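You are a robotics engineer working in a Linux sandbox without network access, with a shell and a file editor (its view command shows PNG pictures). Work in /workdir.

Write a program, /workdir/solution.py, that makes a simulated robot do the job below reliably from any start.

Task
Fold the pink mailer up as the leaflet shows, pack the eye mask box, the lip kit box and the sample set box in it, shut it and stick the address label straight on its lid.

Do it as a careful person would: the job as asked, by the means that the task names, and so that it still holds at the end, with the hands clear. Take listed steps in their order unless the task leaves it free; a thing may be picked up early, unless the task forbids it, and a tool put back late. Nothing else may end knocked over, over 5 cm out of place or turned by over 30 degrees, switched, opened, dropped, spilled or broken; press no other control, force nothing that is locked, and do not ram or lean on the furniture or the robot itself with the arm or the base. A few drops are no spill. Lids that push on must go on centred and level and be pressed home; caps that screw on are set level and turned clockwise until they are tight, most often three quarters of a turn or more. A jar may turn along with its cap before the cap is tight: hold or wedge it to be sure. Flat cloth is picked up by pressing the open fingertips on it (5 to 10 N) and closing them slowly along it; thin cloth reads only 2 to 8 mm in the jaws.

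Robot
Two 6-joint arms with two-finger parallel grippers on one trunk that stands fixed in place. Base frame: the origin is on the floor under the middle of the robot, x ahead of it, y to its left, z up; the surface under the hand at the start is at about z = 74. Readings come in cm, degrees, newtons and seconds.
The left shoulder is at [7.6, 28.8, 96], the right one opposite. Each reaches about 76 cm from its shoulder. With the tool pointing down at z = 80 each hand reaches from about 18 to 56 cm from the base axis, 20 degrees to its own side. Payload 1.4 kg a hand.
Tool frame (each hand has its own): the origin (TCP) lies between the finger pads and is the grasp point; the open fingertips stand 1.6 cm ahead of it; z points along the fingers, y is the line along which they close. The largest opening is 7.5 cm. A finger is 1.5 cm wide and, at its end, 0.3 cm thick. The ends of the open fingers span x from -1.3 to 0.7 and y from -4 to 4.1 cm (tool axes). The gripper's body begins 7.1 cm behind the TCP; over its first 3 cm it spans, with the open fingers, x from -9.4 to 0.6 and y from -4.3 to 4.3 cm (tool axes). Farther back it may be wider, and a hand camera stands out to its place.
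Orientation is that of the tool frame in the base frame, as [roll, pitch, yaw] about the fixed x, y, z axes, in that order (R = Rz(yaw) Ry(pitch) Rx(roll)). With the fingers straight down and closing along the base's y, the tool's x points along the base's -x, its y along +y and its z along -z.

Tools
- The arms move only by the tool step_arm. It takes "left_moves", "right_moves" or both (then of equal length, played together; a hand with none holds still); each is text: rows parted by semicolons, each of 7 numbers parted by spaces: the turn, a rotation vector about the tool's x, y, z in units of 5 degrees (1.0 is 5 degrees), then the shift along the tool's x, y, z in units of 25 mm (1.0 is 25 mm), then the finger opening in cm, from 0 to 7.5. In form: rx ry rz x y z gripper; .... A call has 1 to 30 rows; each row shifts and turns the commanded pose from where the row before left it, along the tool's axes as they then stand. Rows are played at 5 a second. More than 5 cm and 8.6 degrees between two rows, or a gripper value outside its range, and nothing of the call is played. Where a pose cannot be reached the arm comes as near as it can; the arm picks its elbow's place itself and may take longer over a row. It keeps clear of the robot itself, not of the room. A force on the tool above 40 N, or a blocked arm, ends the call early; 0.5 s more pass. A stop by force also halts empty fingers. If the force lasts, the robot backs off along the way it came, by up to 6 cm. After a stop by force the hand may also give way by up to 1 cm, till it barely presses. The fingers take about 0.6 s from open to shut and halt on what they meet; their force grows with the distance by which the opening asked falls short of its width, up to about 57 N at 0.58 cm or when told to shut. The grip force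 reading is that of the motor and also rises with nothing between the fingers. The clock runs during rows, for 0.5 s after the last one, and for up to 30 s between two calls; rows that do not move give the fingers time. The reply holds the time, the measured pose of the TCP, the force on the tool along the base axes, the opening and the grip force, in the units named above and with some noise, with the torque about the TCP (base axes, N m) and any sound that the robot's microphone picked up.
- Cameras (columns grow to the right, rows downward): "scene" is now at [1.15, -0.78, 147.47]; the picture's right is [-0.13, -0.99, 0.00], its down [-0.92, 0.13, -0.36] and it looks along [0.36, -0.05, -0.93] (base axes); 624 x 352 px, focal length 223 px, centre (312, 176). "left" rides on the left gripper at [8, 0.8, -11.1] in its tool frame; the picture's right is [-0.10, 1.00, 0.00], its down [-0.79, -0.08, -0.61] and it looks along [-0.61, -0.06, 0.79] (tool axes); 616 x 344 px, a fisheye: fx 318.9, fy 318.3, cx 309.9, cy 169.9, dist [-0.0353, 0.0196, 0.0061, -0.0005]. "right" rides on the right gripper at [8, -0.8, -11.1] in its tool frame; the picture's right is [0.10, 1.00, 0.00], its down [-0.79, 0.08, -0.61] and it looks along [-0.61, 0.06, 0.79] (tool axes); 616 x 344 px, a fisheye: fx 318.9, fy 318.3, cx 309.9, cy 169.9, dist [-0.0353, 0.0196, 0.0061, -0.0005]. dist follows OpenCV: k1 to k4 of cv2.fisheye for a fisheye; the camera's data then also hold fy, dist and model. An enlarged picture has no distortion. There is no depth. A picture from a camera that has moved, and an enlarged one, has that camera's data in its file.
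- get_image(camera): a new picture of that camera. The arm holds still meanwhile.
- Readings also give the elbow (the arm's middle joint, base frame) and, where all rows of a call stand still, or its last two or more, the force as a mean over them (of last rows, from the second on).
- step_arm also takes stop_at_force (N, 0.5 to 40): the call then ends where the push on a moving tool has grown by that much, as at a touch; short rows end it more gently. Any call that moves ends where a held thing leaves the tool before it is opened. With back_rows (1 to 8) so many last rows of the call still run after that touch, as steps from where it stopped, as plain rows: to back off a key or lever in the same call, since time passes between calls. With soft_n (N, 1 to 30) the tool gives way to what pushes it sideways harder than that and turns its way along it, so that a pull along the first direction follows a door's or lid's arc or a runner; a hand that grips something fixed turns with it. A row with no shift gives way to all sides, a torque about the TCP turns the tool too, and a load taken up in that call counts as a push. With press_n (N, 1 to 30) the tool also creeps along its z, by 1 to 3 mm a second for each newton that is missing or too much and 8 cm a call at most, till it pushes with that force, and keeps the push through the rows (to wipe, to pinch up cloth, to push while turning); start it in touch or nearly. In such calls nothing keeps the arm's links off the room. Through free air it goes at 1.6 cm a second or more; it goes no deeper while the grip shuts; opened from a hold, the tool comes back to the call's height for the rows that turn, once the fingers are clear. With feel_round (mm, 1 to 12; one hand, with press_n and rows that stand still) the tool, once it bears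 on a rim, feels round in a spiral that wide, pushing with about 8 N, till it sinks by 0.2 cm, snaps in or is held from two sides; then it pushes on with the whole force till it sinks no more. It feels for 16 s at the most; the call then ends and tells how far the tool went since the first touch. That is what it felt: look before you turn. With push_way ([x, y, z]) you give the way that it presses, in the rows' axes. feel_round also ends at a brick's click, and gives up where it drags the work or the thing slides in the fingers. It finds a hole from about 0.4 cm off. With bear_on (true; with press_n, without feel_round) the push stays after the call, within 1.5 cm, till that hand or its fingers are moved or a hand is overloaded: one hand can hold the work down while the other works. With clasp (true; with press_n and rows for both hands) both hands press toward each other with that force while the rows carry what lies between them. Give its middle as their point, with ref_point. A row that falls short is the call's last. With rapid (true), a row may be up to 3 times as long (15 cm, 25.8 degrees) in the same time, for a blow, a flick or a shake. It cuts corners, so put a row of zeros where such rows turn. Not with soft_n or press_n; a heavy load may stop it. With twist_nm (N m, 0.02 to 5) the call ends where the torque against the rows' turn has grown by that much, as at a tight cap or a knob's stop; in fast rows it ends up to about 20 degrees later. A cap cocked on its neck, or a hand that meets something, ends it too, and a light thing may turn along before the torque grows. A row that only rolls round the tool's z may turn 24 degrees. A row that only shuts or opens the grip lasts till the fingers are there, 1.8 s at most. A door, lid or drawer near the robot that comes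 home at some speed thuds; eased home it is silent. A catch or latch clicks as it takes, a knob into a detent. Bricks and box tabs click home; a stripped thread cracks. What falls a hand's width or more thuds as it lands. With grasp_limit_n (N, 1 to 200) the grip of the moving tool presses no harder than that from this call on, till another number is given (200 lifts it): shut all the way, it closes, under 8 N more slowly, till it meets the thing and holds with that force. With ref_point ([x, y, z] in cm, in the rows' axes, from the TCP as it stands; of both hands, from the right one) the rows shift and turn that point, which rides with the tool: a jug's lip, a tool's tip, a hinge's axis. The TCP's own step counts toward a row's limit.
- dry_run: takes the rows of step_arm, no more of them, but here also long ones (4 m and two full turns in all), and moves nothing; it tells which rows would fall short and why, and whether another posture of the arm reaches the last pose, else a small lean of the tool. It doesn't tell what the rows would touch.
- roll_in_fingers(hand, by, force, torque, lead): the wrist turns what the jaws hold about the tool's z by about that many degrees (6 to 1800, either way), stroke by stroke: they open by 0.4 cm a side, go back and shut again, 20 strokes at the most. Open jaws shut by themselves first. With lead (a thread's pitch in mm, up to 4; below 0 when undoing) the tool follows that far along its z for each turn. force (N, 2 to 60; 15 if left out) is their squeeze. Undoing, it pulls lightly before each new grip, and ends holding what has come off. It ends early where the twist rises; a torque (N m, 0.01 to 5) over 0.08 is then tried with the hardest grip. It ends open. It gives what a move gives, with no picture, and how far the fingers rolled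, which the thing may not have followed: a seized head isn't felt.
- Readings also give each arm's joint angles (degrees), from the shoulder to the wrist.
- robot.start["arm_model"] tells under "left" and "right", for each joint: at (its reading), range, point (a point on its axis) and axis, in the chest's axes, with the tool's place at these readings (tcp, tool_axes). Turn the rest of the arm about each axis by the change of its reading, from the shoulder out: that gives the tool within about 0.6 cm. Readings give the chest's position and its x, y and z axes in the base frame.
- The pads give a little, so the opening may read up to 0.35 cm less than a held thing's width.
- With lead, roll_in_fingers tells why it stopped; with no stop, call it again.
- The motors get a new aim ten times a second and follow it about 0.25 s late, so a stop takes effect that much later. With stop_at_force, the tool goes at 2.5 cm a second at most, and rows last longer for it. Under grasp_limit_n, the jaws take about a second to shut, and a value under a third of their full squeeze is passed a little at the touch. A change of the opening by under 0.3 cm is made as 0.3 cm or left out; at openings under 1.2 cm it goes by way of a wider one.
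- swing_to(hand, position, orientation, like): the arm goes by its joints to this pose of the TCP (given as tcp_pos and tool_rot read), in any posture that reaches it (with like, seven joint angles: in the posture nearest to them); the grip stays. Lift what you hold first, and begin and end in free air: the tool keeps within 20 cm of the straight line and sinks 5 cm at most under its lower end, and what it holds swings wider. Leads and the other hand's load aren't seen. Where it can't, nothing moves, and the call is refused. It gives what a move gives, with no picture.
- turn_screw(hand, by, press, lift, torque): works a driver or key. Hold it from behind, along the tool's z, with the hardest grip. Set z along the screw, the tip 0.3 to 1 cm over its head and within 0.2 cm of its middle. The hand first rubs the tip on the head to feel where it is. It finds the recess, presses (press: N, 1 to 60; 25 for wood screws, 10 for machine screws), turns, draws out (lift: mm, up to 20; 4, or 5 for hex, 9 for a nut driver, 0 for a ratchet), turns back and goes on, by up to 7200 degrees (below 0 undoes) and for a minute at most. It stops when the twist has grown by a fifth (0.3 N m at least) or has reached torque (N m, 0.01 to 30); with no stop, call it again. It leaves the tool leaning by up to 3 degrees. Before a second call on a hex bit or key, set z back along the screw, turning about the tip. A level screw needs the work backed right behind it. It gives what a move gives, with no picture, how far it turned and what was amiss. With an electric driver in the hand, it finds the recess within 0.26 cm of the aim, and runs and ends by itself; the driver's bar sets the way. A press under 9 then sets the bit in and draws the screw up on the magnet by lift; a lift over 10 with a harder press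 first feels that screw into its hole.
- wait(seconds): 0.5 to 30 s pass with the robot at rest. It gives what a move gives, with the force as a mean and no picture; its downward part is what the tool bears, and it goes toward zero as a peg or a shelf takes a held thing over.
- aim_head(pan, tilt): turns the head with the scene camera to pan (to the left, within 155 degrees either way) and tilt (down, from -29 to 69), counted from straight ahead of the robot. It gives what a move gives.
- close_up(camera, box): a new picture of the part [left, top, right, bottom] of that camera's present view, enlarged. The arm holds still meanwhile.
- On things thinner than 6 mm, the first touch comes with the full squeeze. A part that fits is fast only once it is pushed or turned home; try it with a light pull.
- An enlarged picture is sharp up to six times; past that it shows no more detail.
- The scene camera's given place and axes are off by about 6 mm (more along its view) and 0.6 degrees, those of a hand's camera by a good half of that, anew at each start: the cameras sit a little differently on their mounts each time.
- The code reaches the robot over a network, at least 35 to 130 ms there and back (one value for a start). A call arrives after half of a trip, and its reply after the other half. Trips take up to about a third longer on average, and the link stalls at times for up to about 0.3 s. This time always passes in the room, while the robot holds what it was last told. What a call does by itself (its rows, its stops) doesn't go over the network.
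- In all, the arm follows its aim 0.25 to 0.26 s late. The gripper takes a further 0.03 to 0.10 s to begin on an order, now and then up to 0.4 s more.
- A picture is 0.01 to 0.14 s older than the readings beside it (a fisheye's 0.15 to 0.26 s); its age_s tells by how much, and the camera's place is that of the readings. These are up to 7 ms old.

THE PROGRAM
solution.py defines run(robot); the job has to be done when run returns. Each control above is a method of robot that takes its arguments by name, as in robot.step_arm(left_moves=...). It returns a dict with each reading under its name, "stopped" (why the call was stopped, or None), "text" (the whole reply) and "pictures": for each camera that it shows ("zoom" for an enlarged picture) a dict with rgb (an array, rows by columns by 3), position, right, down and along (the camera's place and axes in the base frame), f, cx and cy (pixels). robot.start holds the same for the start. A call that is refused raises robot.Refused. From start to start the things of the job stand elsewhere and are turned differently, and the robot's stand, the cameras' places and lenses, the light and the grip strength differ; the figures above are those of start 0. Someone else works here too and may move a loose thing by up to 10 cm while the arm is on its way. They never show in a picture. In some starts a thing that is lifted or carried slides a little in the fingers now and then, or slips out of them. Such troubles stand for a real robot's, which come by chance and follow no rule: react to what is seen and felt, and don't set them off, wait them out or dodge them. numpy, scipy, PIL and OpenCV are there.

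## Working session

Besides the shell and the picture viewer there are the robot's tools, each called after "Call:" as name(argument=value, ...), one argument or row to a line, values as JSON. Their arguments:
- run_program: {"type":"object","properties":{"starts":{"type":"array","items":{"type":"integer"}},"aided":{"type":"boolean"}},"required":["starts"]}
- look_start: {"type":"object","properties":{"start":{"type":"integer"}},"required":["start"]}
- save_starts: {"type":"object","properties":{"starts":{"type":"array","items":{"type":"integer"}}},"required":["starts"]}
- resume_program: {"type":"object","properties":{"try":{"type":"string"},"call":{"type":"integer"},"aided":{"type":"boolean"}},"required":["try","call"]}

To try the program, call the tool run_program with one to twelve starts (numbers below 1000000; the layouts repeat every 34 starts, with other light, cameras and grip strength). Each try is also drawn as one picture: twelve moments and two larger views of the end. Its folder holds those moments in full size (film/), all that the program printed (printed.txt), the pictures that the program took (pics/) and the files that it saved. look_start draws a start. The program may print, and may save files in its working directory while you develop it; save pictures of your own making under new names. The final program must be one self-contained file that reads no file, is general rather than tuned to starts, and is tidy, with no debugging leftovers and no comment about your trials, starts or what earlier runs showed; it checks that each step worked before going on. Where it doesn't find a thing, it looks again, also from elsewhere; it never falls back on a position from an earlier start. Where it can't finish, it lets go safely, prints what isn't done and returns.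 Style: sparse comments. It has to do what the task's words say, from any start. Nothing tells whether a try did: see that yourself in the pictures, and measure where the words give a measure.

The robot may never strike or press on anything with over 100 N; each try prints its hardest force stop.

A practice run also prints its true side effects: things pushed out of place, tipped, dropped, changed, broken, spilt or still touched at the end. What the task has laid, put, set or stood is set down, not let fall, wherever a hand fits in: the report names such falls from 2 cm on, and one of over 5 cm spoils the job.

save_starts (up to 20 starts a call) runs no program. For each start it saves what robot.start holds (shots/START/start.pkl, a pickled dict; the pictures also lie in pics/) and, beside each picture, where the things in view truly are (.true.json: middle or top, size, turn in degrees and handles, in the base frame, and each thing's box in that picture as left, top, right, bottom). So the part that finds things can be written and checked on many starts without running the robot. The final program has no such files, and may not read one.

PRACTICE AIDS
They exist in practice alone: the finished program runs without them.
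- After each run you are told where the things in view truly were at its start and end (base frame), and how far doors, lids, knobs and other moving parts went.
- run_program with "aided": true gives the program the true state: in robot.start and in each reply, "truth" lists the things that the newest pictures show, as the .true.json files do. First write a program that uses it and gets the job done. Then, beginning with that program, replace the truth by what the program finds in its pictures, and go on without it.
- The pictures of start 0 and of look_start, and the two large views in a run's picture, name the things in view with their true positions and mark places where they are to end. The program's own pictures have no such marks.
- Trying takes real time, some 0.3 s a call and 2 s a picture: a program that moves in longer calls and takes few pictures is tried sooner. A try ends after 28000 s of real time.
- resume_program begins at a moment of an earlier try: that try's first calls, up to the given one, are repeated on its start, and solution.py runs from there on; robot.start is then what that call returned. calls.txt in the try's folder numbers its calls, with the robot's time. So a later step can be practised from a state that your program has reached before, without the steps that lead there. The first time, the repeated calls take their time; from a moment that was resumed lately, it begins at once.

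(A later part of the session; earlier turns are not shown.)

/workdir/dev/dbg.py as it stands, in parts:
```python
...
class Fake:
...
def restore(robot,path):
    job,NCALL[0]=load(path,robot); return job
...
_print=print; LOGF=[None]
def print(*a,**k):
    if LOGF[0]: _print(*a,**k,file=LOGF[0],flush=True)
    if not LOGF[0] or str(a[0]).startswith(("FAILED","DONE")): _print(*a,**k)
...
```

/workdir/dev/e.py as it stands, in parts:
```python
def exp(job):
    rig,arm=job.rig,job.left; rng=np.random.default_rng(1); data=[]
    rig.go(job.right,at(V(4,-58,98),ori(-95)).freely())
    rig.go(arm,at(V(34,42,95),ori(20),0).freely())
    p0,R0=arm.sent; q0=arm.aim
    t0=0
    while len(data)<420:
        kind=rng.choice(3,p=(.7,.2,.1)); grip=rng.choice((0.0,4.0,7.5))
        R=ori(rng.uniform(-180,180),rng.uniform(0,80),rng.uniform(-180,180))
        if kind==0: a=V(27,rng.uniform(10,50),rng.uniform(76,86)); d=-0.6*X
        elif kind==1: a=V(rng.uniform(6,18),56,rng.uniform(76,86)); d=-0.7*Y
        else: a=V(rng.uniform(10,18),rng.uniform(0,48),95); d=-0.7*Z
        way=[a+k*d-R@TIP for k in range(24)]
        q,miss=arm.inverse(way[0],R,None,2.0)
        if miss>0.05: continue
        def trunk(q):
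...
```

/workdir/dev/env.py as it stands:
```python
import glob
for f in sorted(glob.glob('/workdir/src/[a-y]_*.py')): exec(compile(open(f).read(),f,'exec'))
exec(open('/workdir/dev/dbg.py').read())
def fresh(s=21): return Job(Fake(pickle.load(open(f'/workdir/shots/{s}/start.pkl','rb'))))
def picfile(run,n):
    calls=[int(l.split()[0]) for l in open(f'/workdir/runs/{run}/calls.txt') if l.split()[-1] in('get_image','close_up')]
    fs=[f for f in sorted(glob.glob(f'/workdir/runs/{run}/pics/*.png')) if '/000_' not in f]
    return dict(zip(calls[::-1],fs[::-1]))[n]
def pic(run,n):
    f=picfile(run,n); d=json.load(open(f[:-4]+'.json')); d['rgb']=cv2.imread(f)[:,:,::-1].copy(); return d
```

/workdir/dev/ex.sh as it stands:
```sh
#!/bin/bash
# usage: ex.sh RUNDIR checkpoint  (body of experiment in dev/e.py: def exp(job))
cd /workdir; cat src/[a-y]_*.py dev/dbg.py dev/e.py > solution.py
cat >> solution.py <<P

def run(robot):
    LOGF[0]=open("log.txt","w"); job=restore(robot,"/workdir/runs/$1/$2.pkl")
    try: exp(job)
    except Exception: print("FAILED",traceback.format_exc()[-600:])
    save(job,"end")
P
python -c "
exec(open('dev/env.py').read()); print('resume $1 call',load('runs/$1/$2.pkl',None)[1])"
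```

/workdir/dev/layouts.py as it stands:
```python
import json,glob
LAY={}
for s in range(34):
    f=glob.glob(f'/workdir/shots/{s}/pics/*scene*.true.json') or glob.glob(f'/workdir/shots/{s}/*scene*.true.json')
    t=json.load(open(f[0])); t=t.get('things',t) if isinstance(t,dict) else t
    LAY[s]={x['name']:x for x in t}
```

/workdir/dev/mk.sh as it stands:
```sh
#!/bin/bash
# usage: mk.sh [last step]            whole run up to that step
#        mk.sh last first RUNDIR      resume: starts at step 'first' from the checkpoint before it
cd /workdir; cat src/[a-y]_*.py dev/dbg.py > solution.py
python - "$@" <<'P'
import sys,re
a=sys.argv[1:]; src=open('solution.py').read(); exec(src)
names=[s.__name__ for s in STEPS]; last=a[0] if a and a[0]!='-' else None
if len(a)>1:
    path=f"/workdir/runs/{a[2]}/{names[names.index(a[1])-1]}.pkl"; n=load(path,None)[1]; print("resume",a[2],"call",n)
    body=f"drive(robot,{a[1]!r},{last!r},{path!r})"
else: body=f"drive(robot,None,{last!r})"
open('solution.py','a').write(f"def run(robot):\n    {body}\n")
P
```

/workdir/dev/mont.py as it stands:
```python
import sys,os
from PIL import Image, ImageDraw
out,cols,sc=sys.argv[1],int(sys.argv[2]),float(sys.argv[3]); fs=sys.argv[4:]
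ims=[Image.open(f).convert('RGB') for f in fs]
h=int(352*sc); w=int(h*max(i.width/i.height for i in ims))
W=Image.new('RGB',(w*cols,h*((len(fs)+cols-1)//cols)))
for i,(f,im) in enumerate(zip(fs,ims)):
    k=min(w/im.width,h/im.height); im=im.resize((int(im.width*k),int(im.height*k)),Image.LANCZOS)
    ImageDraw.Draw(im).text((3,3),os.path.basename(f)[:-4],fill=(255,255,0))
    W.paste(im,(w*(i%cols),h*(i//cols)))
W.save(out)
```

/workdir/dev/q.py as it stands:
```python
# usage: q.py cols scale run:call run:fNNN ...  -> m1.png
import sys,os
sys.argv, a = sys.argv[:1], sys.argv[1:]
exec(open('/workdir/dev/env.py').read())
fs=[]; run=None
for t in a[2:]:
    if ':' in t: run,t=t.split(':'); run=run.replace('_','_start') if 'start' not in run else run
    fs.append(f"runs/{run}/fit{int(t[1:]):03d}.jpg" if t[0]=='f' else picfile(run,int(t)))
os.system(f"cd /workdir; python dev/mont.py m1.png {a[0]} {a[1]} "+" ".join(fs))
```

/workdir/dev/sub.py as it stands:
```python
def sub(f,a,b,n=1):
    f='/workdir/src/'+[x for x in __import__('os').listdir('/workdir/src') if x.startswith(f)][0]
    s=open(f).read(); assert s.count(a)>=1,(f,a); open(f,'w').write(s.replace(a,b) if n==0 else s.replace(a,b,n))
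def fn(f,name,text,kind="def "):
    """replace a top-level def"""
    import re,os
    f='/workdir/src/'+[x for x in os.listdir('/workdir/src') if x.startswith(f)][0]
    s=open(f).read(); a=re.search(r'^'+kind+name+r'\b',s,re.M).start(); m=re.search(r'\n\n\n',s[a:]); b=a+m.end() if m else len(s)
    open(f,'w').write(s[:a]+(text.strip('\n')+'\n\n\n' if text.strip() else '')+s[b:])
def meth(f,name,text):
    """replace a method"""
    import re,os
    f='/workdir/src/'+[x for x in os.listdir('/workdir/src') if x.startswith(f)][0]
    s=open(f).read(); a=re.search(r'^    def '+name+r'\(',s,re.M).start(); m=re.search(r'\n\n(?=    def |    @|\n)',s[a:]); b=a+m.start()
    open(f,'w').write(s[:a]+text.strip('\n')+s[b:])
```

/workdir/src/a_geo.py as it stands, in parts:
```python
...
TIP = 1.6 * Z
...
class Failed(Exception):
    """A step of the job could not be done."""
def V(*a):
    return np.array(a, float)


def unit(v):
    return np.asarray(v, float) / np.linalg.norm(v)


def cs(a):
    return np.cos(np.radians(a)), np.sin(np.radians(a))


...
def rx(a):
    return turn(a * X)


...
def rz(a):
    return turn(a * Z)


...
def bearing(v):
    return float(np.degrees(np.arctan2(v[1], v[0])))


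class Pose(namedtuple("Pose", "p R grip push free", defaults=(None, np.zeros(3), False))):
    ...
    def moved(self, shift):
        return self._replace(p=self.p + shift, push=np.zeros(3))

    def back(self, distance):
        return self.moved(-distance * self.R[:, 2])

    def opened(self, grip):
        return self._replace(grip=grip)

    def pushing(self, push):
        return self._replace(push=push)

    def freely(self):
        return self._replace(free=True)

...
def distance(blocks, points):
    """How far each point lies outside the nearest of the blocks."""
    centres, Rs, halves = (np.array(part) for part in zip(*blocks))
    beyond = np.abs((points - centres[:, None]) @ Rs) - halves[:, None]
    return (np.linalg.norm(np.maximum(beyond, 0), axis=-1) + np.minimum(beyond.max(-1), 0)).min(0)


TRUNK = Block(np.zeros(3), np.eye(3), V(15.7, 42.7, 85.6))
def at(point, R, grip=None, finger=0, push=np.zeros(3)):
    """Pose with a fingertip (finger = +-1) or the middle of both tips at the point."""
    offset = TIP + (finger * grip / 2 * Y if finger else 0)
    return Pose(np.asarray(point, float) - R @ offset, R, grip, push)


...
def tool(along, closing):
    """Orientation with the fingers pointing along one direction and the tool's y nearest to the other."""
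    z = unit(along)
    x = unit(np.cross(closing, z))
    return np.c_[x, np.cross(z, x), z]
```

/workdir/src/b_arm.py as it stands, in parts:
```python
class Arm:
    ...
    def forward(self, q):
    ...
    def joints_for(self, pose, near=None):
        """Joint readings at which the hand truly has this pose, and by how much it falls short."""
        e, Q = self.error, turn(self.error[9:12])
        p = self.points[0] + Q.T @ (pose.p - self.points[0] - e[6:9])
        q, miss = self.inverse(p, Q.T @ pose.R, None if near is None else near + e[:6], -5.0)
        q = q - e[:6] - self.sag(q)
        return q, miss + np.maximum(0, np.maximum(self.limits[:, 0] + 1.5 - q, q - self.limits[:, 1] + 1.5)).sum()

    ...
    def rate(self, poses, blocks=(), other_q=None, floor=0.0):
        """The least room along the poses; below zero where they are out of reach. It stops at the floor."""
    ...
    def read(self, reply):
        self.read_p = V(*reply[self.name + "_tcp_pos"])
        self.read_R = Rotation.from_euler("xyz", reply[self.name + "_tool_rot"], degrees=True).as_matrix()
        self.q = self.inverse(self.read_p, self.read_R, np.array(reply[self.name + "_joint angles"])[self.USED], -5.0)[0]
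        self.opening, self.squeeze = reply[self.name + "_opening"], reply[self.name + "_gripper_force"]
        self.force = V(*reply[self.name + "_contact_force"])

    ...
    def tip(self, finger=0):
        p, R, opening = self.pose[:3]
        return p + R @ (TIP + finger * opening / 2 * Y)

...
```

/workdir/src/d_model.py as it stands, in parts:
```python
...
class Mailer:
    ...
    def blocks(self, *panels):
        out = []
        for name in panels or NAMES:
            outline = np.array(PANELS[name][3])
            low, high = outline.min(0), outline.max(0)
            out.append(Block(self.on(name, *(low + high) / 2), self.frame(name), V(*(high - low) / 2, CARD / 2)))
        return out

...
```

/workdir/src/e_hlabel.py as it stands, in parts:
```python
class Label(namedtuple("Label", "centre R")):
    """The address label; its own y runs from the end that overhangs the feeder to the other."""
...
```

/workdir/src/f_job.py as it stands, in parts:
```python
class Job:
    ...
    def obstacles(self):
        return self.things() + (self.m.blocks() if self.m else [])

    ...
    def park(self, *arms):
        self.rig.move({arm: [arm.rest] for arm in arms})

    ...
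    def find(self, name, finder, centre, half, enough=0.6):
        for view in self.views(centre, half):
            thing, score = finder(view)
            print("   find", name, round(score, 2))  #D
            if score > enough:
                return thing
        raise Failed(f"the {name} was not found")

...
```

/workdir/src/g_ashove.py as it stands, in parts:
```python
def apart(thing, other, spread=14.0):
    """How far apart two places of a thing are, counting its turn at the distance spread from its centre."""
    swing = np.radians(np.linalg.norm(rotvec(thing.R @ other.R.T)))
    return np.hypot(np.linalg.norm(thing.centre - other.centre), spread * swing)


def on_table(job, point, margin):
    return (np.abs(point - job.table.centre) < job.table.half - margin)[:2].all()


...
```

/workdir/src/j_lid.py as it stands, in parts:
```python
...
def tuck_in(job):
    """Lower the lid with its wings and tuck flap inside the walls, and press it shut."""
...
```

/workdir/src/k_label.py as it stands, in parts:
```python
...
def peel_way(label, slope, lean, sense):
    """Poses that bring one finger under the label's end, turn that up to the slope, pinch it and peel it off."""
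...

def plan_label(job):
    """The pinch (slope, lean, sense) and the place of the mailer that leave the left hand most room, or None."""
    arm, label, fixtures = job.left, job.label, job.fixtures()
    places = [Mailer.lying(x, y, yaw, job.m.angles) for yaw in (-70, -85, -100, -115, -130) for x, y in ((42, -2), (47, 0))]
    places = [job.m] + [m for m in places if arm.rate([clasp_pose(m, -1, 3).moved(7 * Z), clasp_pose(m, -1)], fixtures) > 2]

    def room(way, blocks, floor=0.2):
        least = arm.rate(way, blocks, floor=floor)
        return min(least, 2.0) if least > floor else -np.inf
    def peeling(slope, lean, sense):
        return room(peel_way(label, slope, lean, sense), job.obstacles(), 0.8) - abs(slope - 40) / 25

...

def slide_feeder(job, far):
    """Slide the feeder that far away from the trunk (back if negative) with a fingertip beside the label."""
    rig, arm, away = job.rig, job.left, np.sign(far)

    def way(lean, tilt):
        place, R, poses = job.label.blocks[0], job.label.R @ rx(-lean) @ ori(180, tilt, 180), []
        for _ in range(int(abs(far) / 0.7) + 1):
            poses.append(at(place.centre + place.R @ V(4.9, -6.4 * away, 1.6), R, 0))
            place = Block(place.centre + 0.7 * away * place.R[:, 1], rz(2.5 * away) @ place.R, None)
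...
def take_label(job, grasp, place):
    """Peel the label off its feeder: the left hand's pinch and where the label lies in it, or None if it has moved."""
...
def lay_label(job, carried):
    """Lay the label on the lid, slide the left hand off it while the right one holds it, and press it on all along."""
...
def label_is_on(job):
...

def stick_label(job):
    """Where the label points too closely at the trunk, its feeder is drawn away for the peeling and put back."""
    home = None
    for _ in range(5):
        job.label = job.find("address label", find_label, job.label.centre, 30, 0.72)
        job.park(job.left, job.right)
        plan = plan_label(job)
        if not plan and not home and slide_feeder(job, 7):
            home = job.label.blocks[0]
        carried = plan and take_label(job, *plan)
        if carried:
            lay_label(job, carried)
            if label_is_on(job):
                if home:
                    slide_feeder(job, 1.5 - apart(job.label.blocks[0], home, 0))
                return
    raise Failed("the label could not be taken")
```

```bash
cd /workdir && cat > /tmp/ed.py <<'P'
exec(open('/workdir/dev/sub.py').read())
fn('k_','slide_feeder','''
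def slide_feeder(job, shift):
    """Slide the feeder sideways with both fingertips, pushing no harder than it takes; False if it is out of reach."""
    rig, arm, feeder, side = job.rig, job.left, job.label.blocks[0], np.sign(shift[1])

    def way(tilt, lean, sense):
        c, s = cs(tilt)
        touch = at(feeder.centre + feeder.R @ V(6.3 * side, -1.7 * side, -0.5),
                   feeder.R @ rx(-lean) @ tool(V(-side * s, 0, -c), sense * Y), 6)
        near = touch.moved(1.8 * side * feeder.R[:, 0])
        return [near.back(7), near, *[touch.moved(t * shift) for t in np.linspace(0, 1, 13)]]

    def room(poses):
        return min(arm.rate(poses, job.leaflet + job.m.blocks()), 1.5)

    best = max((way(tilt, lean, sense) for tilt in (30, 20) for lean in (0, 10, 20, 30) for sense in (1, -1)), key=room)
    print("   slide", shift, room(best))  #D
    if room(best) < 0:
        return False
    rig.go(arm, best[0].freely(), best[1], speed=1.5)
    force = 2.0
    for pose in best[2:]:
        while force < 24:
            rig.go(arm, pose.pushing(force * unit(shift)), speed=0.5)
            print("   nudge", force, arm.tip() - pose.p - pose.R @ TIP, arm.force)  #D
            if side * (pose.p + pose.R @ TIP - arm.tip())[1] < 0.7:
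                break
            force += 1
    rig.go(arm, arm.pose.opened(6), arm.pose.opened(6).back(8), arm.rest)
    return True
''')
sub('k_','slide_feeder(job, 7)','slide_feeder(job, V(3, 8, 0))')
sub('k_','slide_feeder(job, 1.5 - apart(job.label.blocks[0], home, 0))','slide_feeder(job, home - job.label(0, 3.55))')
sub('k_','home = job.label.blocks[0]','home = job.label(0, 3.55)')
sub('k_','not plan and not home and','not plan and home is None and')
sub('k_','if home:','if home is not None:')
sub('k_','is drawn away for','is slid aside for')
P
python /tmp/ed.py; cat > /tmp/t.py <<'P'
exec(open('/workdir/dev/env.py').read())
job=restore(Fake(None),"/workdir/runs/095_start0/tuck_in.pkl")
def go(arm,*w,**k): _print([(p.p+p.R@TIP).round(1) for p in w],w[0].R[:,0],w[0].R[:,2],arm.joints_for(w[-1])[0]); raise KeyError
job.rig.go=go
for off in (0,-2):
  L=Label(V(22.4+off,38.4,81.5),rz(-84)); c=L(0,3.55); job.label=L
  try: slide_feeder(job,V(3,8,0))
  except KeyError: pass
  for dx,dy,a in ((3,8,10),(2,8,-15)):
    Q=rz(a); job.label=Label(c+V(dx,dy,0)+Q@(L.centre-c),Q@L.R); t=time.time()
    try: slide_feeder(job,-V(dx,dy,0))
    except KeyError: pass
P
python /tmp/t.py; dev/mk.sh - stick_label 095_start0
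```

```text
   slide [3. 8. 0.] 1.5
[array([25.5, 27.1, 83.3]), array([25.1, 30.5, 77.2])] [-0.09  0.86  0.5 ] [-0.05  0.5  -0.87] [ 29.51  26.52 138.06  37.88 111.67 -46.8 ]
   slide [-3. -8. -0.] 1.5
[array([27.7, 57.3, 83.8]), array([28.3, 55. , 77.2])] [ 0.26 -0.9   0.34] [ 0.09 -0.33 -0.94] [-62.36  47.03  91.66  59.02  74.08  45.65]
   slide [-2. -8. -0.] 0.7908233002241
[array([31.3, 56.9, 83.8]), array([30.9, 54.5, 77.2])] [-0.15 -0.93  0.34] [-0.05 -0.34 -0.94] [-54.14  55.19  76.    69.79  78.76  29.17]
   slide [3. 8. 0.] 1.5
[array([23.5, 27.1, 83.3]), array([23.1, 30.5, 77.2])] [-0.09  0.86  0.5 ] [-0.05  0.5  -0.87] [ 32.17  24.6  141.99  36.99 110.78 -44.08]
   slide [-3. -8. -0.] 1.5
[array([25.7, 57.3, 83.8]), array([26.3, 55. , 77.2])] [ 0.26 -0.9   0.34] [ 0.09 -0.33 -0.94] [-64.92  45.52  94.65  58.18  74.75  43.11]
   slide [-2. -8. -0.] 1.5
[array([29.3, 56.9, 83.8]), array([28.9, 54.5, 77.2])] [-0.15 -0.93  0.34] [-0.05 -0.34 -0.94] [-56.28  52.81  80.75  67.79  79.45  27.11]
resume 095_start0 call 260
```

Call:
resume_program(
  try="095_start0",
  call=260,
  aided=true,
)

```text
start 0: the program ran to its end; ended at 776 s after 214 calls; force stops 0; side effects: none; picture: runs/101_start0/film.png
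truly, at the start (base frame, cm): pink mailer middle [30.8, 7.3, 74.1], turned -103.0 degrees; eye mask box middle [32.4, -26.6, 74.8], turned 145.0 degrees; pink mailer inside top [31.2, 7.2, 74.3], turned -103.0 degrees; lip kit box middle [26.0, -43.5, 74.8], turned -168.0 degrees; sample set box middle [51.3, -22.8, 74.8], turned -83.0 degrees; address label middle [21.4, 38.8, 81.5], turned -83.0 degrees; pink mailer back wall middle [39.7, 5.3, 74.1], turned to -0.0 degrees (shut 90.0, open 0.0); pink mailer front wall middle [22.0, 9.2, 74.1], turned to 0.0 degrees (shut 90.0, open 0.0); pink mailer left outer wall middle [33.5, 19.5, 74.1], turned to -0.0 degrees (shut 90.0, open 0.0); pink mailer right outer wall middle [28.1, -4.9, 74.1], turned to -0.0 degrees (shut 90.0, open 0.0); pink mailer left back ear middle [42.1, 16.7, 74.1], turned to 0.0 degrees (shut 90.0, open 0.0); pink mailer right back ear middle [37.0, -6.0, 74.1], turned to 0.0 degrees (shut 90.0, open 0.0); pink mailer left front ear middle [24.7, 20.6, 74.1], turned to -0.0 degrees (shut 90.0, open 0.0); pink mailer left wall top middle [34.3, 22.9, 74.1], turned to 0.0 degrees (shut 90.0, open 0.0); pink mailer right front ear middle [19.6, -2.1, 74.1], turned to -0.0 degrees (shut 90.0, open 0.0); pink mailer lid middle [48.4, 3.4, 74.1], turned to -0.0 degrees (shut 90.0, open 0.0)
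truly, at the end (base frame, cm): pink mailer middle [42.3, 6.9, 74.1], turned -81.0 degrees; address label middle [42.7, 4.7, 80.4], turned -81.0 degrees; label feeder middle [28.5, 43.1, 77.7], turned -61.0 degrees; pink mailer left wall top middle [40.9, 15.8, 80.5], turned to 81.9 degrees (shut 90.0, open 0.0); pink mailer left front ear middle [37.6, 15.3, 77.2], turned to 89.5 degrees (shut 90.0, open 0.0); mailer leaflet middle [58.4, 41.2, 87.3], turned -90.0 degrees; pink mailer left outer wall middle [40.8, 16.1, 77.3], turned to 89.6 degrees (shut 90.0, open 0.0); pink mailer left inner wall middle [41.0, 15.4, 77.4], turned to 97.3 degrees (shut 90.0, open 0.0); pink mailer left lid wing middle [41.2, 14.5, 77.9], turned to 103.1 degrees (shut 90.0, open 0.0)
truly, parts that move: pink mailer back wall turns from 90 (shut) to 0 (open) degrees: -0 at the start, -0 to 91 on the way, 90.8 at the end; pink mailer front wall turns from 90 (shut) to 0 (open) degrees: 0 at the start, 0 to 89.4 on the way, 89.4 at the end; pink mailer left outer wall turns from 90 (shut) to 0 (open) degrees: -0 at the start, -0 to 89.6 on the way, 89.6 at the end; pink mailer right outer wall turns from 90 (shut) to 0 (open) degrees: -0 at the start, -0 to 89.6 on the way, 89.6 at the end; pink mailer left back ear turns from 90 (shut) to 0 (open) degrees: 0 at the start, 0 to 0 on the way, 0 at the end; pink mailer right back ear turns from 90 (shut) to 0 (open) degrees: 0 at the start, 0 to 0 on the way, 0 at the end; pink mailer left front ear turns from 90 (shut) to 0 (open) degrees: -0 at the start, -0 to 89.5 on the way, 89.5 at the end; pink mailer left wall top turns from 90 (shut) to 0 (open) degrees: 0 at the start, 0 to 81.9 on the way, 81.9 at the end
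DONE
```

```bash
cd /workdir && cut -c1-150 runs/101_start0/log.txt | grep -v NOTE | awk '!/nudge/ || NR%3==0' | head -70;  grep NOTE runs/101_start0/log.txt | sed 's/left hand out of reach, approached as far as the arm can//' | cut -c1-120 | awk 'NR%4==1'
```

```text
STEP stick_label
   find address label 0.88
   slide [3. 8. 0.] 1.5
   nudge 2.0 [-0.38 -1.03 -0.38] [-1.9 -8.9  0.4]
   nudge 5.0 [-0.32 -1.   -0.47] [ -3.3 -10.5   1.4]
   nudge 8.0 [-0.28 -1.   -0.44] [ -5.  -13.5   1.9]
   nudge 10.0 [ 0.19 -0.71 -0.21] [ -3.2 -11.1   0.3]
   nudge 11.0 [ 0.69 -0.43 -0.05] [ -3.  -10.4  -0.5]
   nudge 11.0 [ 1.   -0.43  0.01] [ -2.1 -12.2   0.1]
   nudge 11.0 [ 1.14 -0.58  0.03] [ -2.9 -13.9   1.7]
   find address label 0.98
   plan 1.8 (68, -24, 1) [42.96  6.49] -82
   LABEL 290 [25.32 44.02 81.9 ] -65.7 share 0.94 [([24.0, 44.1, 81.5], -65.0, 0)]
   LABEL 292 [25.38 44.18 81.82] -65.4 share 0.47 [([24.0, 44.1, 81.5], -65.0, 0)]
   PEEK 304 under back=90.9 front=89.4 innerL=97.4 lid=91.4 outerL=89.6 topL=81.9 tuck=88.2
   PEEK 307 peeled front=89.4 innerL=97.4 lid=91.4 outerL=89.6 topL=81.9 tuck=88.2
   LOOK 308 (43.0,6.5,-82) moved [-0.  0.] 0 share 0.70/121 err [ 0.55 -0.31] -1 z0.0 tilt0  | 
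   LABEL 313 [44.12  4.98 85.8 ] -81.1 share 0.77 off [-0.23 -0.28  0.35] [-0.23 -0.28  0.4   0.01  0.79] [([43.8, 4.9, 86.0], -81.0, 44)]
   box [-0.17 -0.01  0.  ] 0.5431281682643885
   LABEL 316 [44.3   4.87 85.46] -81.5 share 0.8 off [0.02 0.06 0.21] [0.02 0.06 0.3  0.44 1.51] [([44.0, 4.8, 85.6], -81.0, 44)]
   box [-0.19 -0.09  0.  ] -0.03827253680307763
   SEE 319 laid back=91 front=89.4 innerL=97.4 innerR=97.5 lid=91.3 outerL=89.6 outerR=89.6 topL=81.9 topR=81.7 wingL=103.1 wingR=103.3
   LOOK 326 (42.8,6.6,-81) moved [-0.1  0.1] 0 share 0.70/116  lid=95 | 
   LABEL 327 [43.06  4.4  80.61] -81.4 share 1.0 off [ 0.15 -0.2   0.01] [ 0.15 -0.2   0.01  0.05 -0.06] [([42.7, 4.7, 80.4], -81.0, 2)]
   slide [-2.08 -6.39  0.  ] 1.5
   nudge 2.0 [-0.46  0.83 -0.46] [-1.   6.1 -1.2]
   nudge 4.0 [-0.99  0.93 -0.81] [-2.4  6.4 -0.6]
   nudge 7.0 [-1.92  0.51 -0.91] [-3.5  7.6  1.2]
   nudge 8.0 [-2.11  1.11 -1.18] [-5.  11.3 -0.2]
   nudge 11.0 [-2.93  0.68 -1.21] [-5.7 14.7 -0.3]
   nudge 11.0 [-3.22 -0.35 -1.03] [-6.  10.7 -0.5]
   nudge 11.0 [-3.07  0.78 -1.23] [ 0.3  0.2 -0.9]
   nudge 13.0 [-3.51  1.04 -1.28] [ 1.4 -1.  -0.2]
   nudge 16.0 [-3.87  0.87 -1.5 ] [ 0.3  0.2 -0.4]
   nudge 18.0 [-4.63  0.9  -1.09] [ 0.  -0.6  0.1]
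   nudge 21.0 [-4.95  0.76 -1.21] [-0.3 -2.   1.5]
SAVED stick_label call 474 t 775.6
DONE
   NOTE 293 : row 2 (row 2: the arm would meet the robot's body; short by 0.3 cm and 0.0 degrees)
   NOTE 301 : row 1 (row 1: the arm would meet the robot's body; short by 1.3 cm and 1.0 degrees)
   NOTE 354 : row 4 (row 4: the arm would meet the robot's body; short by 0.4 cm and 1.0 degrees)
   NOTE 362 : row 3 (row 3: the arm would meet the robot's body; short by 0.7 cm and 2.0 degrees)
   NOTE 370 : row 3 (row 3: the arm would meet the robot's body; short by 1.2 cm and 3.0 degrees)
   NOTE 378 : row 3 (row 3: the arm would meet the robot's body; short by 1.4 cm and 3.0 degrees)
   NOTE 386 : row 1 (row 1: the arm would meet the robot's body; short by 0.6 cm and 1.0 degrees)
   NOTE 394 : row 1 (row 1: the arm would meet the robot's body; short by 1.3 cm and 3.0 degrees)
   NOTE 402 : row 1 (row 1: the arm would meet the robot's body; short by 1.5 cm and 3.0 degrees)
   NOTE 410 : row 1 (row 1: the arm would meet the robot's body; short by 2.0 cm and 4.0 degrees)
   NOTE 418 : row 1 (row 1: the arm would meet the robot's body; short by 1.5 cm and 4.0 degrees)
   NOTE 426 : row 1 (row 1: the arm would meet the robot's body; short by 2.1 cm and 5.0 degrees)
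   NOTE 434 : row 1 (row 1: the arm would meet the robot's body; short by 1.8 cm and 4.0 degrees)
   NOTE 442 : row 1 (row 1: the arm would meet the robot's body; short by 2.2 cm and 5.0 degrees)
   NOTE 450 : row 1 (row 1: the arm would meet the robot's body; short by 2.1 cm and 5.0 degrees)
   NOTE 458 : row 1 (row 1: the arm would meet the robot's body; short by 2.4 cm and 5.0 degrees)
   NOTE 466 : row 1 (row 1: the arm would meet the robot's body; short by 2.7 cm and 6.0 degrees)
```

```bash
cd /workdir && cat > /tmp/ed.py <<'P'
exec(open('/workdir/dev/sub.py').read())
fn('k_','slide_feeder','''
def slide_feeder(job, shift):
    """Slide the feeder sideways with both fingertips, pushing no harder than it takes."""
    rig, arm, feeder = job.rig, job.left, job.label.blocks[0]
    across, along, _ = shift @ feeder.R
    side, slant = -np.sign(across), np.clip(along / abs(across), -0.2, 0.2)
    shift = abs(across) * feeder.R @ V(-side, slant, 0)

    def way(tilt, lean, sense):
        c, s = cs(tilt)
        touch = at(feeder.centre + feeder.R @ V(6.3 * side, -6.3 * slant, 0),
                   feeder.R @ rx(-lean) @ tool(V(-side * s, 0, -c), sense * Y), 7)
        near = touch.moved(1.8 * side * feeder.R[:, 0])
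        return [near.back(7), near, *[touch.moved(t * shift) for t in np.linspace(0, 1, 13)]]

    def room(poses):
        return min(arm.rate(poses, job.leaflet + job.m.blocks()), 1.5)

    best = max((way(tilt, lean, sense) for tilt in (30, 20) for lean in (0, 10, 20, 30) for sense in (1, -1)), key=room)
    print("   slide", shift, room(best))  #D
    if room(best) < 0 or not on_table(job, feeder.centre + shift, 7):
        return
    rig.go(arm, best[0].freely(), best[1], speed=1.5)
    force = 2.0
    for pose in best[2:]:
        while force < 20:
            rig.go(arm, pose.pushing(force * unit(shift)), speed=0.5)
            print("   nudge", force, arm.tip() - pose.p - pose.R @ TIP, arm.force)  #D
            if (pose.p + pose.R @ TIP - arm.tip()) @ unit(shift) < 0.7:
                break
            force += 1
    rig.go(arm, arm.pose.opened(7), arm.pose.opened(7).back(8), arm.rest)
''')
fn('k_','stick_label','''
def stick_label(job):
    """Where the label points too closely at the trunk, its feeder is slid aside for the peeling and put back."""
    home = None
    for attempt in range(5):
        job.label = job.find("address label", find_label, job.label.centre, 30, 0.72)
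        job.park(job.left, job.right)
        plan = plan_label(job, 0.2 if home is not None else 2.0 if attempt else 1.4)
        if not plan and home is None:
            home = job.label.blocks[0].centre
            slide_feeder(job, V(1, 9, 0))
        carried = plan and take_label(job, *plan)
        if carried:
            lay_label(job, carried)
            if label_is_on(job):
                if home is not None and np.linalg.norm(home - job.label.blocks[0].centre) > 3:
                    slide_feeder(job, home - job.label.blocks[0].centre)
                return
    raise Failed("the label could not be taken")
''')
sub('k_','def plan_label(job):','def plan_label(job, spare):')
sub('k_','job.obstacles(), 0.8) - abs','job.obstacles(), spare) - abs')
P
python /tmp/ed.py; grep -n "plan_label\|nudge" dev/dry.py; dev/mk.sh - stick_label 095_start0
```

```text
68:_nf=nudge_feeder
69:def nudge_feeder(job): _nf(job); R=rz(-19)@job.label.R; job.label=Label(job.label(0,3.55)+V(2.1,2.1,0)-3.55*R[:,1],R)
resume 095_start0 call 260
```

Call:
resume_program(
  try="095_start0",
  call=260,
  aided=true,
)

```text
start 0: the program ran to its end; ended at 671 s after 109 calls; force stops 0; side effects: none; picture: runs/102_start0/film.png
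truly, at the start (base frame, cm): pink mailer middle [30.8, 7.3, 74.1], turned -103.0 degrees; eye mask box middle [32.4, -26.6, 74.8], turned 145.0 degrees; pink mailer inside top [31.2, 7.2, 74.3], turned -103.0 degrees; lip kit box middle [26.0, -43.5, 74.8], turned -168.0 degrees; sample set box middle [51.3, -22.8, 74.8], turned -83.0 degrees; address label middle [21.4, 38.8, 81.5], turned -83.0 degrees; pink mailer back wall middle [39.7, 5.3, 74.1], turned to -0.0 degrees (shut 90.0, open 0.0); pink mailer front wall middle [22.0, 9.2, 74.1], turned to 0.0 degrees (shut 90.0, open 0.0); pink mailer left outer wall middle [33.5, 19.5, 74.1], turned to -0.0 degrees (shut 90.0, open 0.0); pink mailer right outer wall middle [28.1, -4.9, 74.1], turned to -0.0 degrees (shut 90.0, open 0.0); pink mailer left back ear middle [42.1, 16.7, 74.1], turned to 0.0 degrees (shut 90.0, open 0.0); pink mailer right back ear middle [37.0, -6.0, 74.1], turned to 0.0 degrees (shut 90.0, open 0.0); pink mailer left front ear middle [24.7, 20.6, 74.1], turned to -0.0 degrees (shut 90.0, open 0.0); pink mailer left wall top middle [34.3, 22.9, 74.1], turned to 0.0 degrees (shut 90.0, open 0.0); pink mailer right front ear middle [19.6, -2.1, 74.1], turned to -0.0 degrees (shut 90.0, open 0.0); pink mailer lid middle [48.4, 3.4, 74.1], turned to -0.0 degrees (shut 90.0, open 0.0)
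truly, at the end (base frame, cm): address label middle [22.4, 44.8, 81.5], turned -65.0 degrees; label feeder middle [25.7, 46.4, 77.7], turned -65.0 degrees; pink mailer left wall top middle [41.0, 15.8, 80.5], turned to 81.9 degrees (shut 90.0, open 0.0); pink mailer left outer wall middle [40.9, 16.1, 77.3], turned to 89.6 degrees (shut 90.0, open 0.0); pink mailer left inner wall middle [41.0, 15.4, 77.4], turned to 97.3 degrees (shut 90.0, open 0.0); mailer leaflet middle [58.4, 41.2, 87.3], turned -90.0 degrees; pink mailer left lid wing middle [41.3, 14.5, 77.9], turned to 103.1 degrees (shut 90.0, open 0.0); pink mailer front wall middle [36.4, 6.0, 77.3], turned to 89.4 degrees (shut 90.0, open 0.0); pink mailer tuck flap middle [36.7, 6.1, 77.2], turned to 88.1 degrees (shut 90.0, open 0.0); pink mailer lid middle [42.3, 6.9, 80.2], turned to 91.5 degrees (shut 90.0, open 0.0)
truly, parts that move: pink mailer back wall turns from 90 (shut) to 0 (open) degrees: -0 at the start, -0 to 91.1 on the way, 90.8 at the end; pink mailer front wall turns from 90 (shut) to 0 (open) degrees: 0 at the start, 0 to 89.4 on the way, 89.4 at the end; pink mailer left outer wall turns from 90 (shut) to 0 (open) degrees: -0 at the start, -0 to 89.6 on the way, 89.6 at the end; pink mailer right outer wall turns from 90 (shut) to 0 (open) degrees: -0 at the start, -0 to 89.6 on the way, 89.6 at the end; pink mailer left back ear turns from 90 (shut) to 0 (open) degrees: 0 at the start, 0 to 0 on the way, 0 at the end; pink mailer right back ear turns from 90 (shut) to 0 (open) degrees: 0 at the start, 0 to 0 on the way, 0 at the end; pink mailer left front ear turns from 90 (shut) to 0 (open) degrees: -0 at the start, -0 to -0 on the way, -0 at the end; pink mailer left wall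 top turns from 90 (shut) to 0 (open) degrees: 0 at the start, 0 to 81.9 on the way, 81.9 at the end
FAILED stick_label Failed('the left hand cannot reach [37.  0. 96.]') call 368 ['go:434', 'move:402', 'plan:300', 'travel:328']
```

```bash
cd /workdir && cut -c1-150 runs/102_start0/log.txt | grep -v NOTE | awk '!/nudge/ || NR%2==0' | head -50;  grep NOTE runs/102_start0/log.txt | sed 's/left hand out of reach, approached as far as the arm can//' | cut -c1-120 | awk 'NR%3==1'; python dev/q.py 3 0.7 102_0:f292 f294 2>&1 | tail -1; ls runs/102_start0/*.jpg
```

```text
STEP stick_label
   find address label 0.88
   slide [1. 9. 0.] 1.5
   nudge 2.0 [-0.17  0.29  0.23] [ 1.1 -4.1 -0.5]
   nudge 2.0 [ 0.05 -1.08 -0.4 ] [-1.2 -7.8  0.5]
   nudge 4.0 [ 0.06 -1.02 -0.41] [ -2.5 -11.2   1.1]
   nudge 6.0 [ 0.09 -0.99 -0.37] [ -3.1 -10.5   0.2]
   nudge 8.0 [ 0.17 -0.85 -0.33] [ -1.4 -13.6  -2. ]
   nudge 10.0 [ 0.22 -0.78 -0.34] [ -1.2 -14.7   0.6]
   nudge 11.0 [ 0.57 -0.39 -0.15] [  0.7 -11.8  -0.8]
   nudge 11.0 [ 0.86 -0.31 -0.02] [  0.3 -12.2  -0.8]
   nudge 11.0 [ 1.08 -0.32  0.02] [  1.7 -12.9  -2.9]
   nudge 11.0 [ 1.18 -0.44 -0.02] [  0.9 -11.5  -1. ]
   nudge 11.0 [ 1.31 -0.23  0.15] [ 0.2 -8.4 -2.1]
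   find address label 0.92
   plan 0.7 (68, -24, 1) [42.96  6.49] -82
   LABEL 290 [23.74 44.76 81.92] -65.2 share 0.94 [([22.4, 44.8, 81.5], -65.0, 0)]
   LABEL 295 [23.69 44.85 81.87] -64.8 share 0.91 [([22.4, 44.8, 81.5], -65.0, 0)]
   PEEK 306 under back=90.9 front=89.4 innerL=97.4 lid=91.4 outerL=89.6 topL=81.9 tuck=88.2
   PEEK 313 peeled front=89.4 innerL=97.4 lid=91.4 outerL=89.6 topL=81.9 tuck=88.2
   LOOK 314 (42.9,6.5,-82) moved [-0.  0.] 0 share 0.69/118 err [ 0.55 -0.31] -1 z0.0 tilt0  | 
   LABEL 319 [44.93  4.43 84.67] -81.7 share 0.12 off [0.51 1.12 0.06] [ 0.51  1.12 -0.01 -0.52 -1.18] [([22.4, 44.8, 81.5], -65.0, 0)]
   box [-0.22 -0.06  0.  ] 0.5640692462369543
   LABEL 326 [44.97  5.13 85.27] -81.7 share 0.52 off [-0.26  0.86  0.64] [-0.26  0.89  0.19 -0.34 -7.18] [([22.4, 44.8, 81.5], -65.0, 0)]
   box [-0.14 -0.1   0.  ] 0.40759934688520616
   LABEL 332 [45.2   3.01 85.04] -63.6 share 0.19 off [1.77 1.01 0.46] [ 1.76  1.02  0.08 24.53 -6.23] [([22.4, 44.8, 81.5], -65.0, 0)]
   box [-0.03 -0.15  0.  ] -0.6455116482499079
   SEE 337 laid back=91.1 front=89.3 innerL=97.3 lid=91.2 outerL=89.6 outerR=89.6 topL=81.9 topR=81.8 wingR=103.3
   LOOK 344 (42.8,6.5,-82) moved [-0.1  0. ] -0 share 0.68/122 err [ 0.52 -0.37] -0 z0.0 tilt0 lid=95 | 
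   LABEL 345 [41.77  4.37 80.59] -82.5 share 0.19 off [-0.   -1.43 -0.  ] [ 0.   -1.43 -0.   -0.29 -0.  ] [([22.4, 44.8, 81.5], -65.0, 0)]
   find address label 0.91
   plan 1.2 (68, -24, 1) [42.82  6.53] -82
   LABEL 349 [23.74 44.78 81.88] -65.2 share 1.0 [([22.4, 44.8, 81.5], -65.0, 0)]
   LABEL 354 [23.67 44.83 81.88] -64.7 share 0.92 [([22.4, 44.8, 81.5], -65.0, 0)]
   PEEK 363 under back=90.8 front=89.4 innerL=97.3 lid=91.5 outerL=89.6 topL=81.9
   PEEK 367 peeled front=89.4 innerL=97.3 lid=91.5 outerL=89.6 topL=81.9
   LOOK 368 (42.8,6.5,-82) moved [-0. -0.] -0 share 0.66/119   | 
FAILED stick_label Failed('the left hand cannot reach [37.  0. 96.]') call 368 ['go:434', 'move:402', 'plan:300', 'travel:328']
SAVED failed call 368 t None
   SEE 369 failed front=89.4 innerL=97.3 lid=91.5 outerL=89.6 topL=81.9 tuck=88.1 wingL=103.1
   NOTE 291 : row 1 (row 1: the arm would meet the robot's body; short by 2.0 cm and 1.0 degrees)
   NOTE 298 : row 1 (row 1: the arm would meet the robot's body; short by 1.5 cm and 1.0 degrees)
   NOTE 304 : row 1 (row 1: the arm would meet the robot's body; short by 2.7 cm and 1.0 degrees)
   NOTE 320 right hand out of reach, approached as far as the arm can: row 3 (row 3: the arm would meet the other arm; s
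   NOTE 327 : row 1 (row 1: the arm would meet the other arm; short by 0.6 cm and 5.0 degrees)
   NOTE 350 : row 1 (row 1: the arm would meet the robot's body; short by 2.1 cm and 1.0 degrees)
   NOTE 357 : row 1 (row 1: the arm would meet the robot's body; short by 1.7 cm and 1.0 degrees)
   NOTE 364 : row 1 (row 1: the arm would meet the robot's body; short by 2.9 cm and 1.0 degrees)
FileNotFoundError: [Errno 2] No such file or directory: 'runs/102_start0/fit292.jpg'
runs/102_start0/fit290.jpg
runs/102_start0/fit295.jpg
runs/102_start0/fit314.jpg
runs/102_start0/fit319.jpg
runs/102_start0/fit326.jpg
runs/102_start0/fit332.jpg
runs/102_start0/fit344.jpg
runs/102_start0/fit345.jpg
runs/102_start0/fit349.jpg
runs/102_start0/fit354.jpg
runs/102_start0/fit368.jpg
```

```bash
cd /workdir && cat > /tmp/t.py <<'P'
exec(open('/workdir/dev/env.py').read())
job=restore(Fake(None),"/workdir/runs/102_start0/failed.pkl"); A=job.left
print(job.label.centre,bearing(job.label.R[:,0]),A.error)
for l in (job.label,Label(V(23.7,44.8,81.9),rz(-65))):
  for p in peel_way(l,68,-24,1)[:8]:
    q,miss=A.joints_for(p); P,R,pts,_=A.forward(q); g=P+A.GUARD[:,:3]@R.T; d=distance([TRUNK],g)-A.GUARD[:,3]
    print(P+R@TIP,q,round(A.room(q),1),d.argmin(),round(d.min(),1),g[-1],round(np.linalg.norm(np.linspace(pts[1],pts[2],12)-g[-1],axis=1).min(),1))
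print(R.T)
P
python /tmp/t.py;  python dev/q.py 2 1 102_0:f290 f295
```

```text
[23.6 44.  81.5] -65.0 [ 1.39 -0.54 -0.69 -2.2   1.7  -2.41 -0.02 -0.1  -0.12  0.38 -0.15 -0.   -0.23 -0.01  0.47  0.02 -0.03 -0.03]
[19.51 40.63 87.91] [  6.5  -22.67 152.09  49.52 119.96 -51.21] 3.3 13 3.3 [ 13.73  40.04 103.37] 12.9
[19.7  41.8  82.68] [  1.62 -13.01 160.6   28.46 119.47 -56.88] 1.2 9 1.2 [13.9  41.3  98.14] 13.0
[19.97 42.98 80.47] [ -3.16  -6.57 163.36  16.47 118.76 -62.37] 0.4 8 0.4 [14.15 42.56 95.92] 13.9
[20.76 43.33 80.78] [ -4.33  -5.83 161.6   16.79 118.54 -63.7 ] 1.3 8 1.3 [14.91 42.93 96.22] 14.5
[21.22 43.53 82.2 ] [ -4.93  -9.   159.19  21.98 118.43 -64.38] 2.3 9 2.3 [15.36 43.13 97.63] 15.0
[20.19 43.06 82.23] [ -3.41 -11.6  160.98  23.69 118.71 -62.66] 1.4 9 1.4 [14.35 42.64 97.67] 14.1
[19.57 42.78 82.06] [ -2.4  -12.64 162.27  24.05 118.88 -61.51] 0.7 9 0.7 [13.74 42.34 97.51] 13.6
[19.93 42.92 84.06] [ -2.91 -17.05 158.97  31.41 118.8  -62.09] 2.0 11 2.0 [14.08 42.49 99.5 ] 14.2
[19.64 41.38 88.26] [  3.38 -23.84 151.77  49.1  119.68 -54.84] 3.6 13 3.6 [ 13.84  40.84 103.71] 13.7
[19.83 42.55 83.03] [ -1.43 -14.4  160.37  28.25 119.04 -60.39] 1.4 10 1.4 [14.01 42.1  98.48] 13.7
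[20.12 43.73 80.82] [ -6.1   -7.91 163.09  16.38 118.2  -65.7 ] 0.7 8 0.7 [14.26 43.35 96.26] 14.5
[20.9  44.09 81.14] [ -7.12  -7.02 161.27  16.71 117.99 -66.85] 1.5 8 1.5 [15.02 43.72 96.57] 15.2
[21.36 44.29 82.56] [ -7.64 -10.   158.78  21.85 117.88 -67.44] 2.4 9 2.6 [15.46 43.93 97.98] 15.7
[20.33 43.81 82.59] [ -6.32 -12.75 160.62  23.52 118.15 -65.96] 1.6 9 1.6 [14.46 43.43 98.02] 14.8
[19.71 43.53 82.41] [ -5.44 -13.9  161.94  23.86 118.33 -64.96] 1.0 9 1.0 [13.85 43.14 97.85] 14.3
[20.07 43.67 84.41] [ -5.89 -18.07 158.55  31.12 118.24 -65.47] 2.2 11 2.2 [14.19 43.29 99.84] 14.9
[[-0.55  0.75  0.37]
 [ 0.83  0.45  0.33]
 [ 0.08  0.48 -0.87]]
```

View /workdir/m1.png

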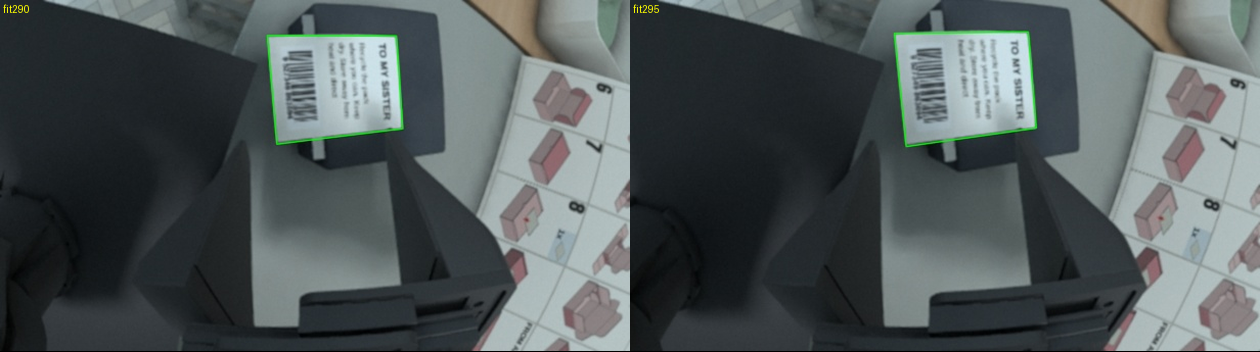

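```bash
cd /workdir && sed -i 's/rig.go(arm,at(V(34,42,95),ori(20),0).freely())/rig.go(arm,at(V(34,42,95),ori(20),7.0).freely())/; s/grip=rng.choice((0.0,4.0,7.5))/grip=7.0/; s/<420/<300/' dev/e.py && dev/ex.sh 095_start0 survey
```

```text
resume 095_start0 call 26
```

Call:
resume_program(
  try="095_start0",
  call=26,
)

```text
start 0: the program ran to its end; ended at 105 s after 302 calls; force stops 0; side effects: none; picture: runs/103_start0/film.png
truly, at the start (base frame, cm): pink mailer middle [30.8, 7.3, 74.1], turned -103.0 degrees; eye mask box middle [32.4, -26.6, 74.8], turned 145.0 degrees; pink mailer inside top [31.2, 7.2, 74.3], turned -103.0 degrees; lip kit box middle [26.0, -43.5, 74.8], turned -168.0 degrees; sample set box middle [51.3, -22.8, 74.8], turned -83.0 degrees; address label middle [21.4, 38.8, 81.5], turned -83.0 degrees; pink mailer back wall middle [39.7, 5.3, 74.1], turned to -0.0 degrees (shut 90.0, open 0.0); pink mailer front wall middle [22.0, 9.2, 74.1], turned to 0.0 degrees (shut 90.0, open 0.0); pink mailer left outer wall middle [33.5, 19.5, 74.1], turned to -0.0 degrees (shut 90.0, open 0.0); pink mailer right outer wall middle [28.1, -4.9, 74.1], turned to -0.0 degrees (shut 90.0, open 0.0); pink mailer left back ear middle [42.1, 16.7, 74.1], turned to 0.0 degrees (shut 90.0, open 0.0); pink mailer right back ear middle [37.0, -6.0, 74.1], turned to 0.0 degrees (shut 90.0, open 0.0); pink mailer left front ear middle [24.7, 20.6, 74.1], turned to -0.0 degrees (shut 90.0, open 0.0); pink mailer left wall top middle [34.3, 22.9, 74.1], turned to 0.0 degrees (shut 90.0, open 0.0); pink mailer right front ear middle [19.6, -2.1, 74.1], turned to -0.0 degrees (shut 90.0, open 0.0); pink mailer lid middle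 [48.4, 3.4, 74.1], turned to -0.0 degrees (shut 90.0, open 0.0)
truly, at the end (base frame, cm): pink mailer middle [30.8, 7.3, 74.1], turned -103.0 degrees; eye mask box middle [32.4, -26.6, 74.8], turned 145.0 degrees; pink mailer inside top [31.2, 7.2, 74.3], turned -103.0 degrees; lip kit box middle [26.0, -43.5, 74.8], turned -168.0 degrees; sample set box middle [51.3, -22.8, 74.8], turned -83.0 degrees; address label middle [21.4, 38.8, 81.5], turned -83.0 degrees; label feeder middle [24.9, 39.2, 77.7], turned -83.0 degrees; pink mailer left inner wall middle [35.0, 26.2, 74.1], turned to 0.0 degrees (shut 90.0, open 0.0); mailer leaflet middle [58.4, 41.2, 87.3], turned -90.0 degrees; pink mailer left wall top middle [34.3, 22.9, 74.1], turned to 0.0 degrees (shut 90.0, open 0.0); pink mailer left outer wall middle [33.5, 19.5, 74.1], turned to -0.0 degrees (shut 90.0, open 0.0); pink mailer left front ear middle [24.7, 20.6, 74.1], turned to -0.0 degrees (shut 90.0, open 0.0); pink mailer left back ear middle [42.1, 16.7, 74.1], turned to 0.0 degrees (shut 90.0, open 0.0); pink mailer left lid wing middle [50.7, 13.6, 74.1], turned to 0.0 degrees (shut 90.0, open 0.0); pink mailer front wall middle [22.0, 9.2, 74.1], turned to 0.0 degrees (shut 90.0, open 0.0); pink mailer back wall middle [39.7, 5.3, 74.1], turned to -0.0 degrees (shut 90.0, open 0.0)
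truly, parts that move: pink mailer back wall turns from 90 (shut) to 0 (open) degrees: -0 at the start, -0 to -0 on the way, -0 at the end; pink mailer front wall turns from 90 (shut) to 0 (open) degrees: 0 at the start, 0 to 0 on the way, 0 at the end; pink mailer left outer wall turns from 90 (shut) to 0 (open) degrees: -0 at the start, -0 to -0 on the way, -0 at the end; pink mailer right outer wall turns from 90 (shut) to 0 (open) degrees: -0 at the start, -0 to -0 on the way, -0 at the end; pink mailer left back ear turns from 90 (shut) to 0 (open) degrees: 0 at the start, 0 to 0 on the way, 0 at the end; pink mailer right back ear turns from 90 (shut) to 0 (open) degrees: 0 at the start, 0 to 0 on the way, 0 at the end; pink mailer left front ear turns from 90 (shut) to 0 (open) degrees: -0 at the start, -0 to -0 on the way, -0 at the end; pink mailer left wall top turns from 90 (shut) to 0 (open) degrees: 0 at the start, 0 to 0 on the way, 0 at the end
```

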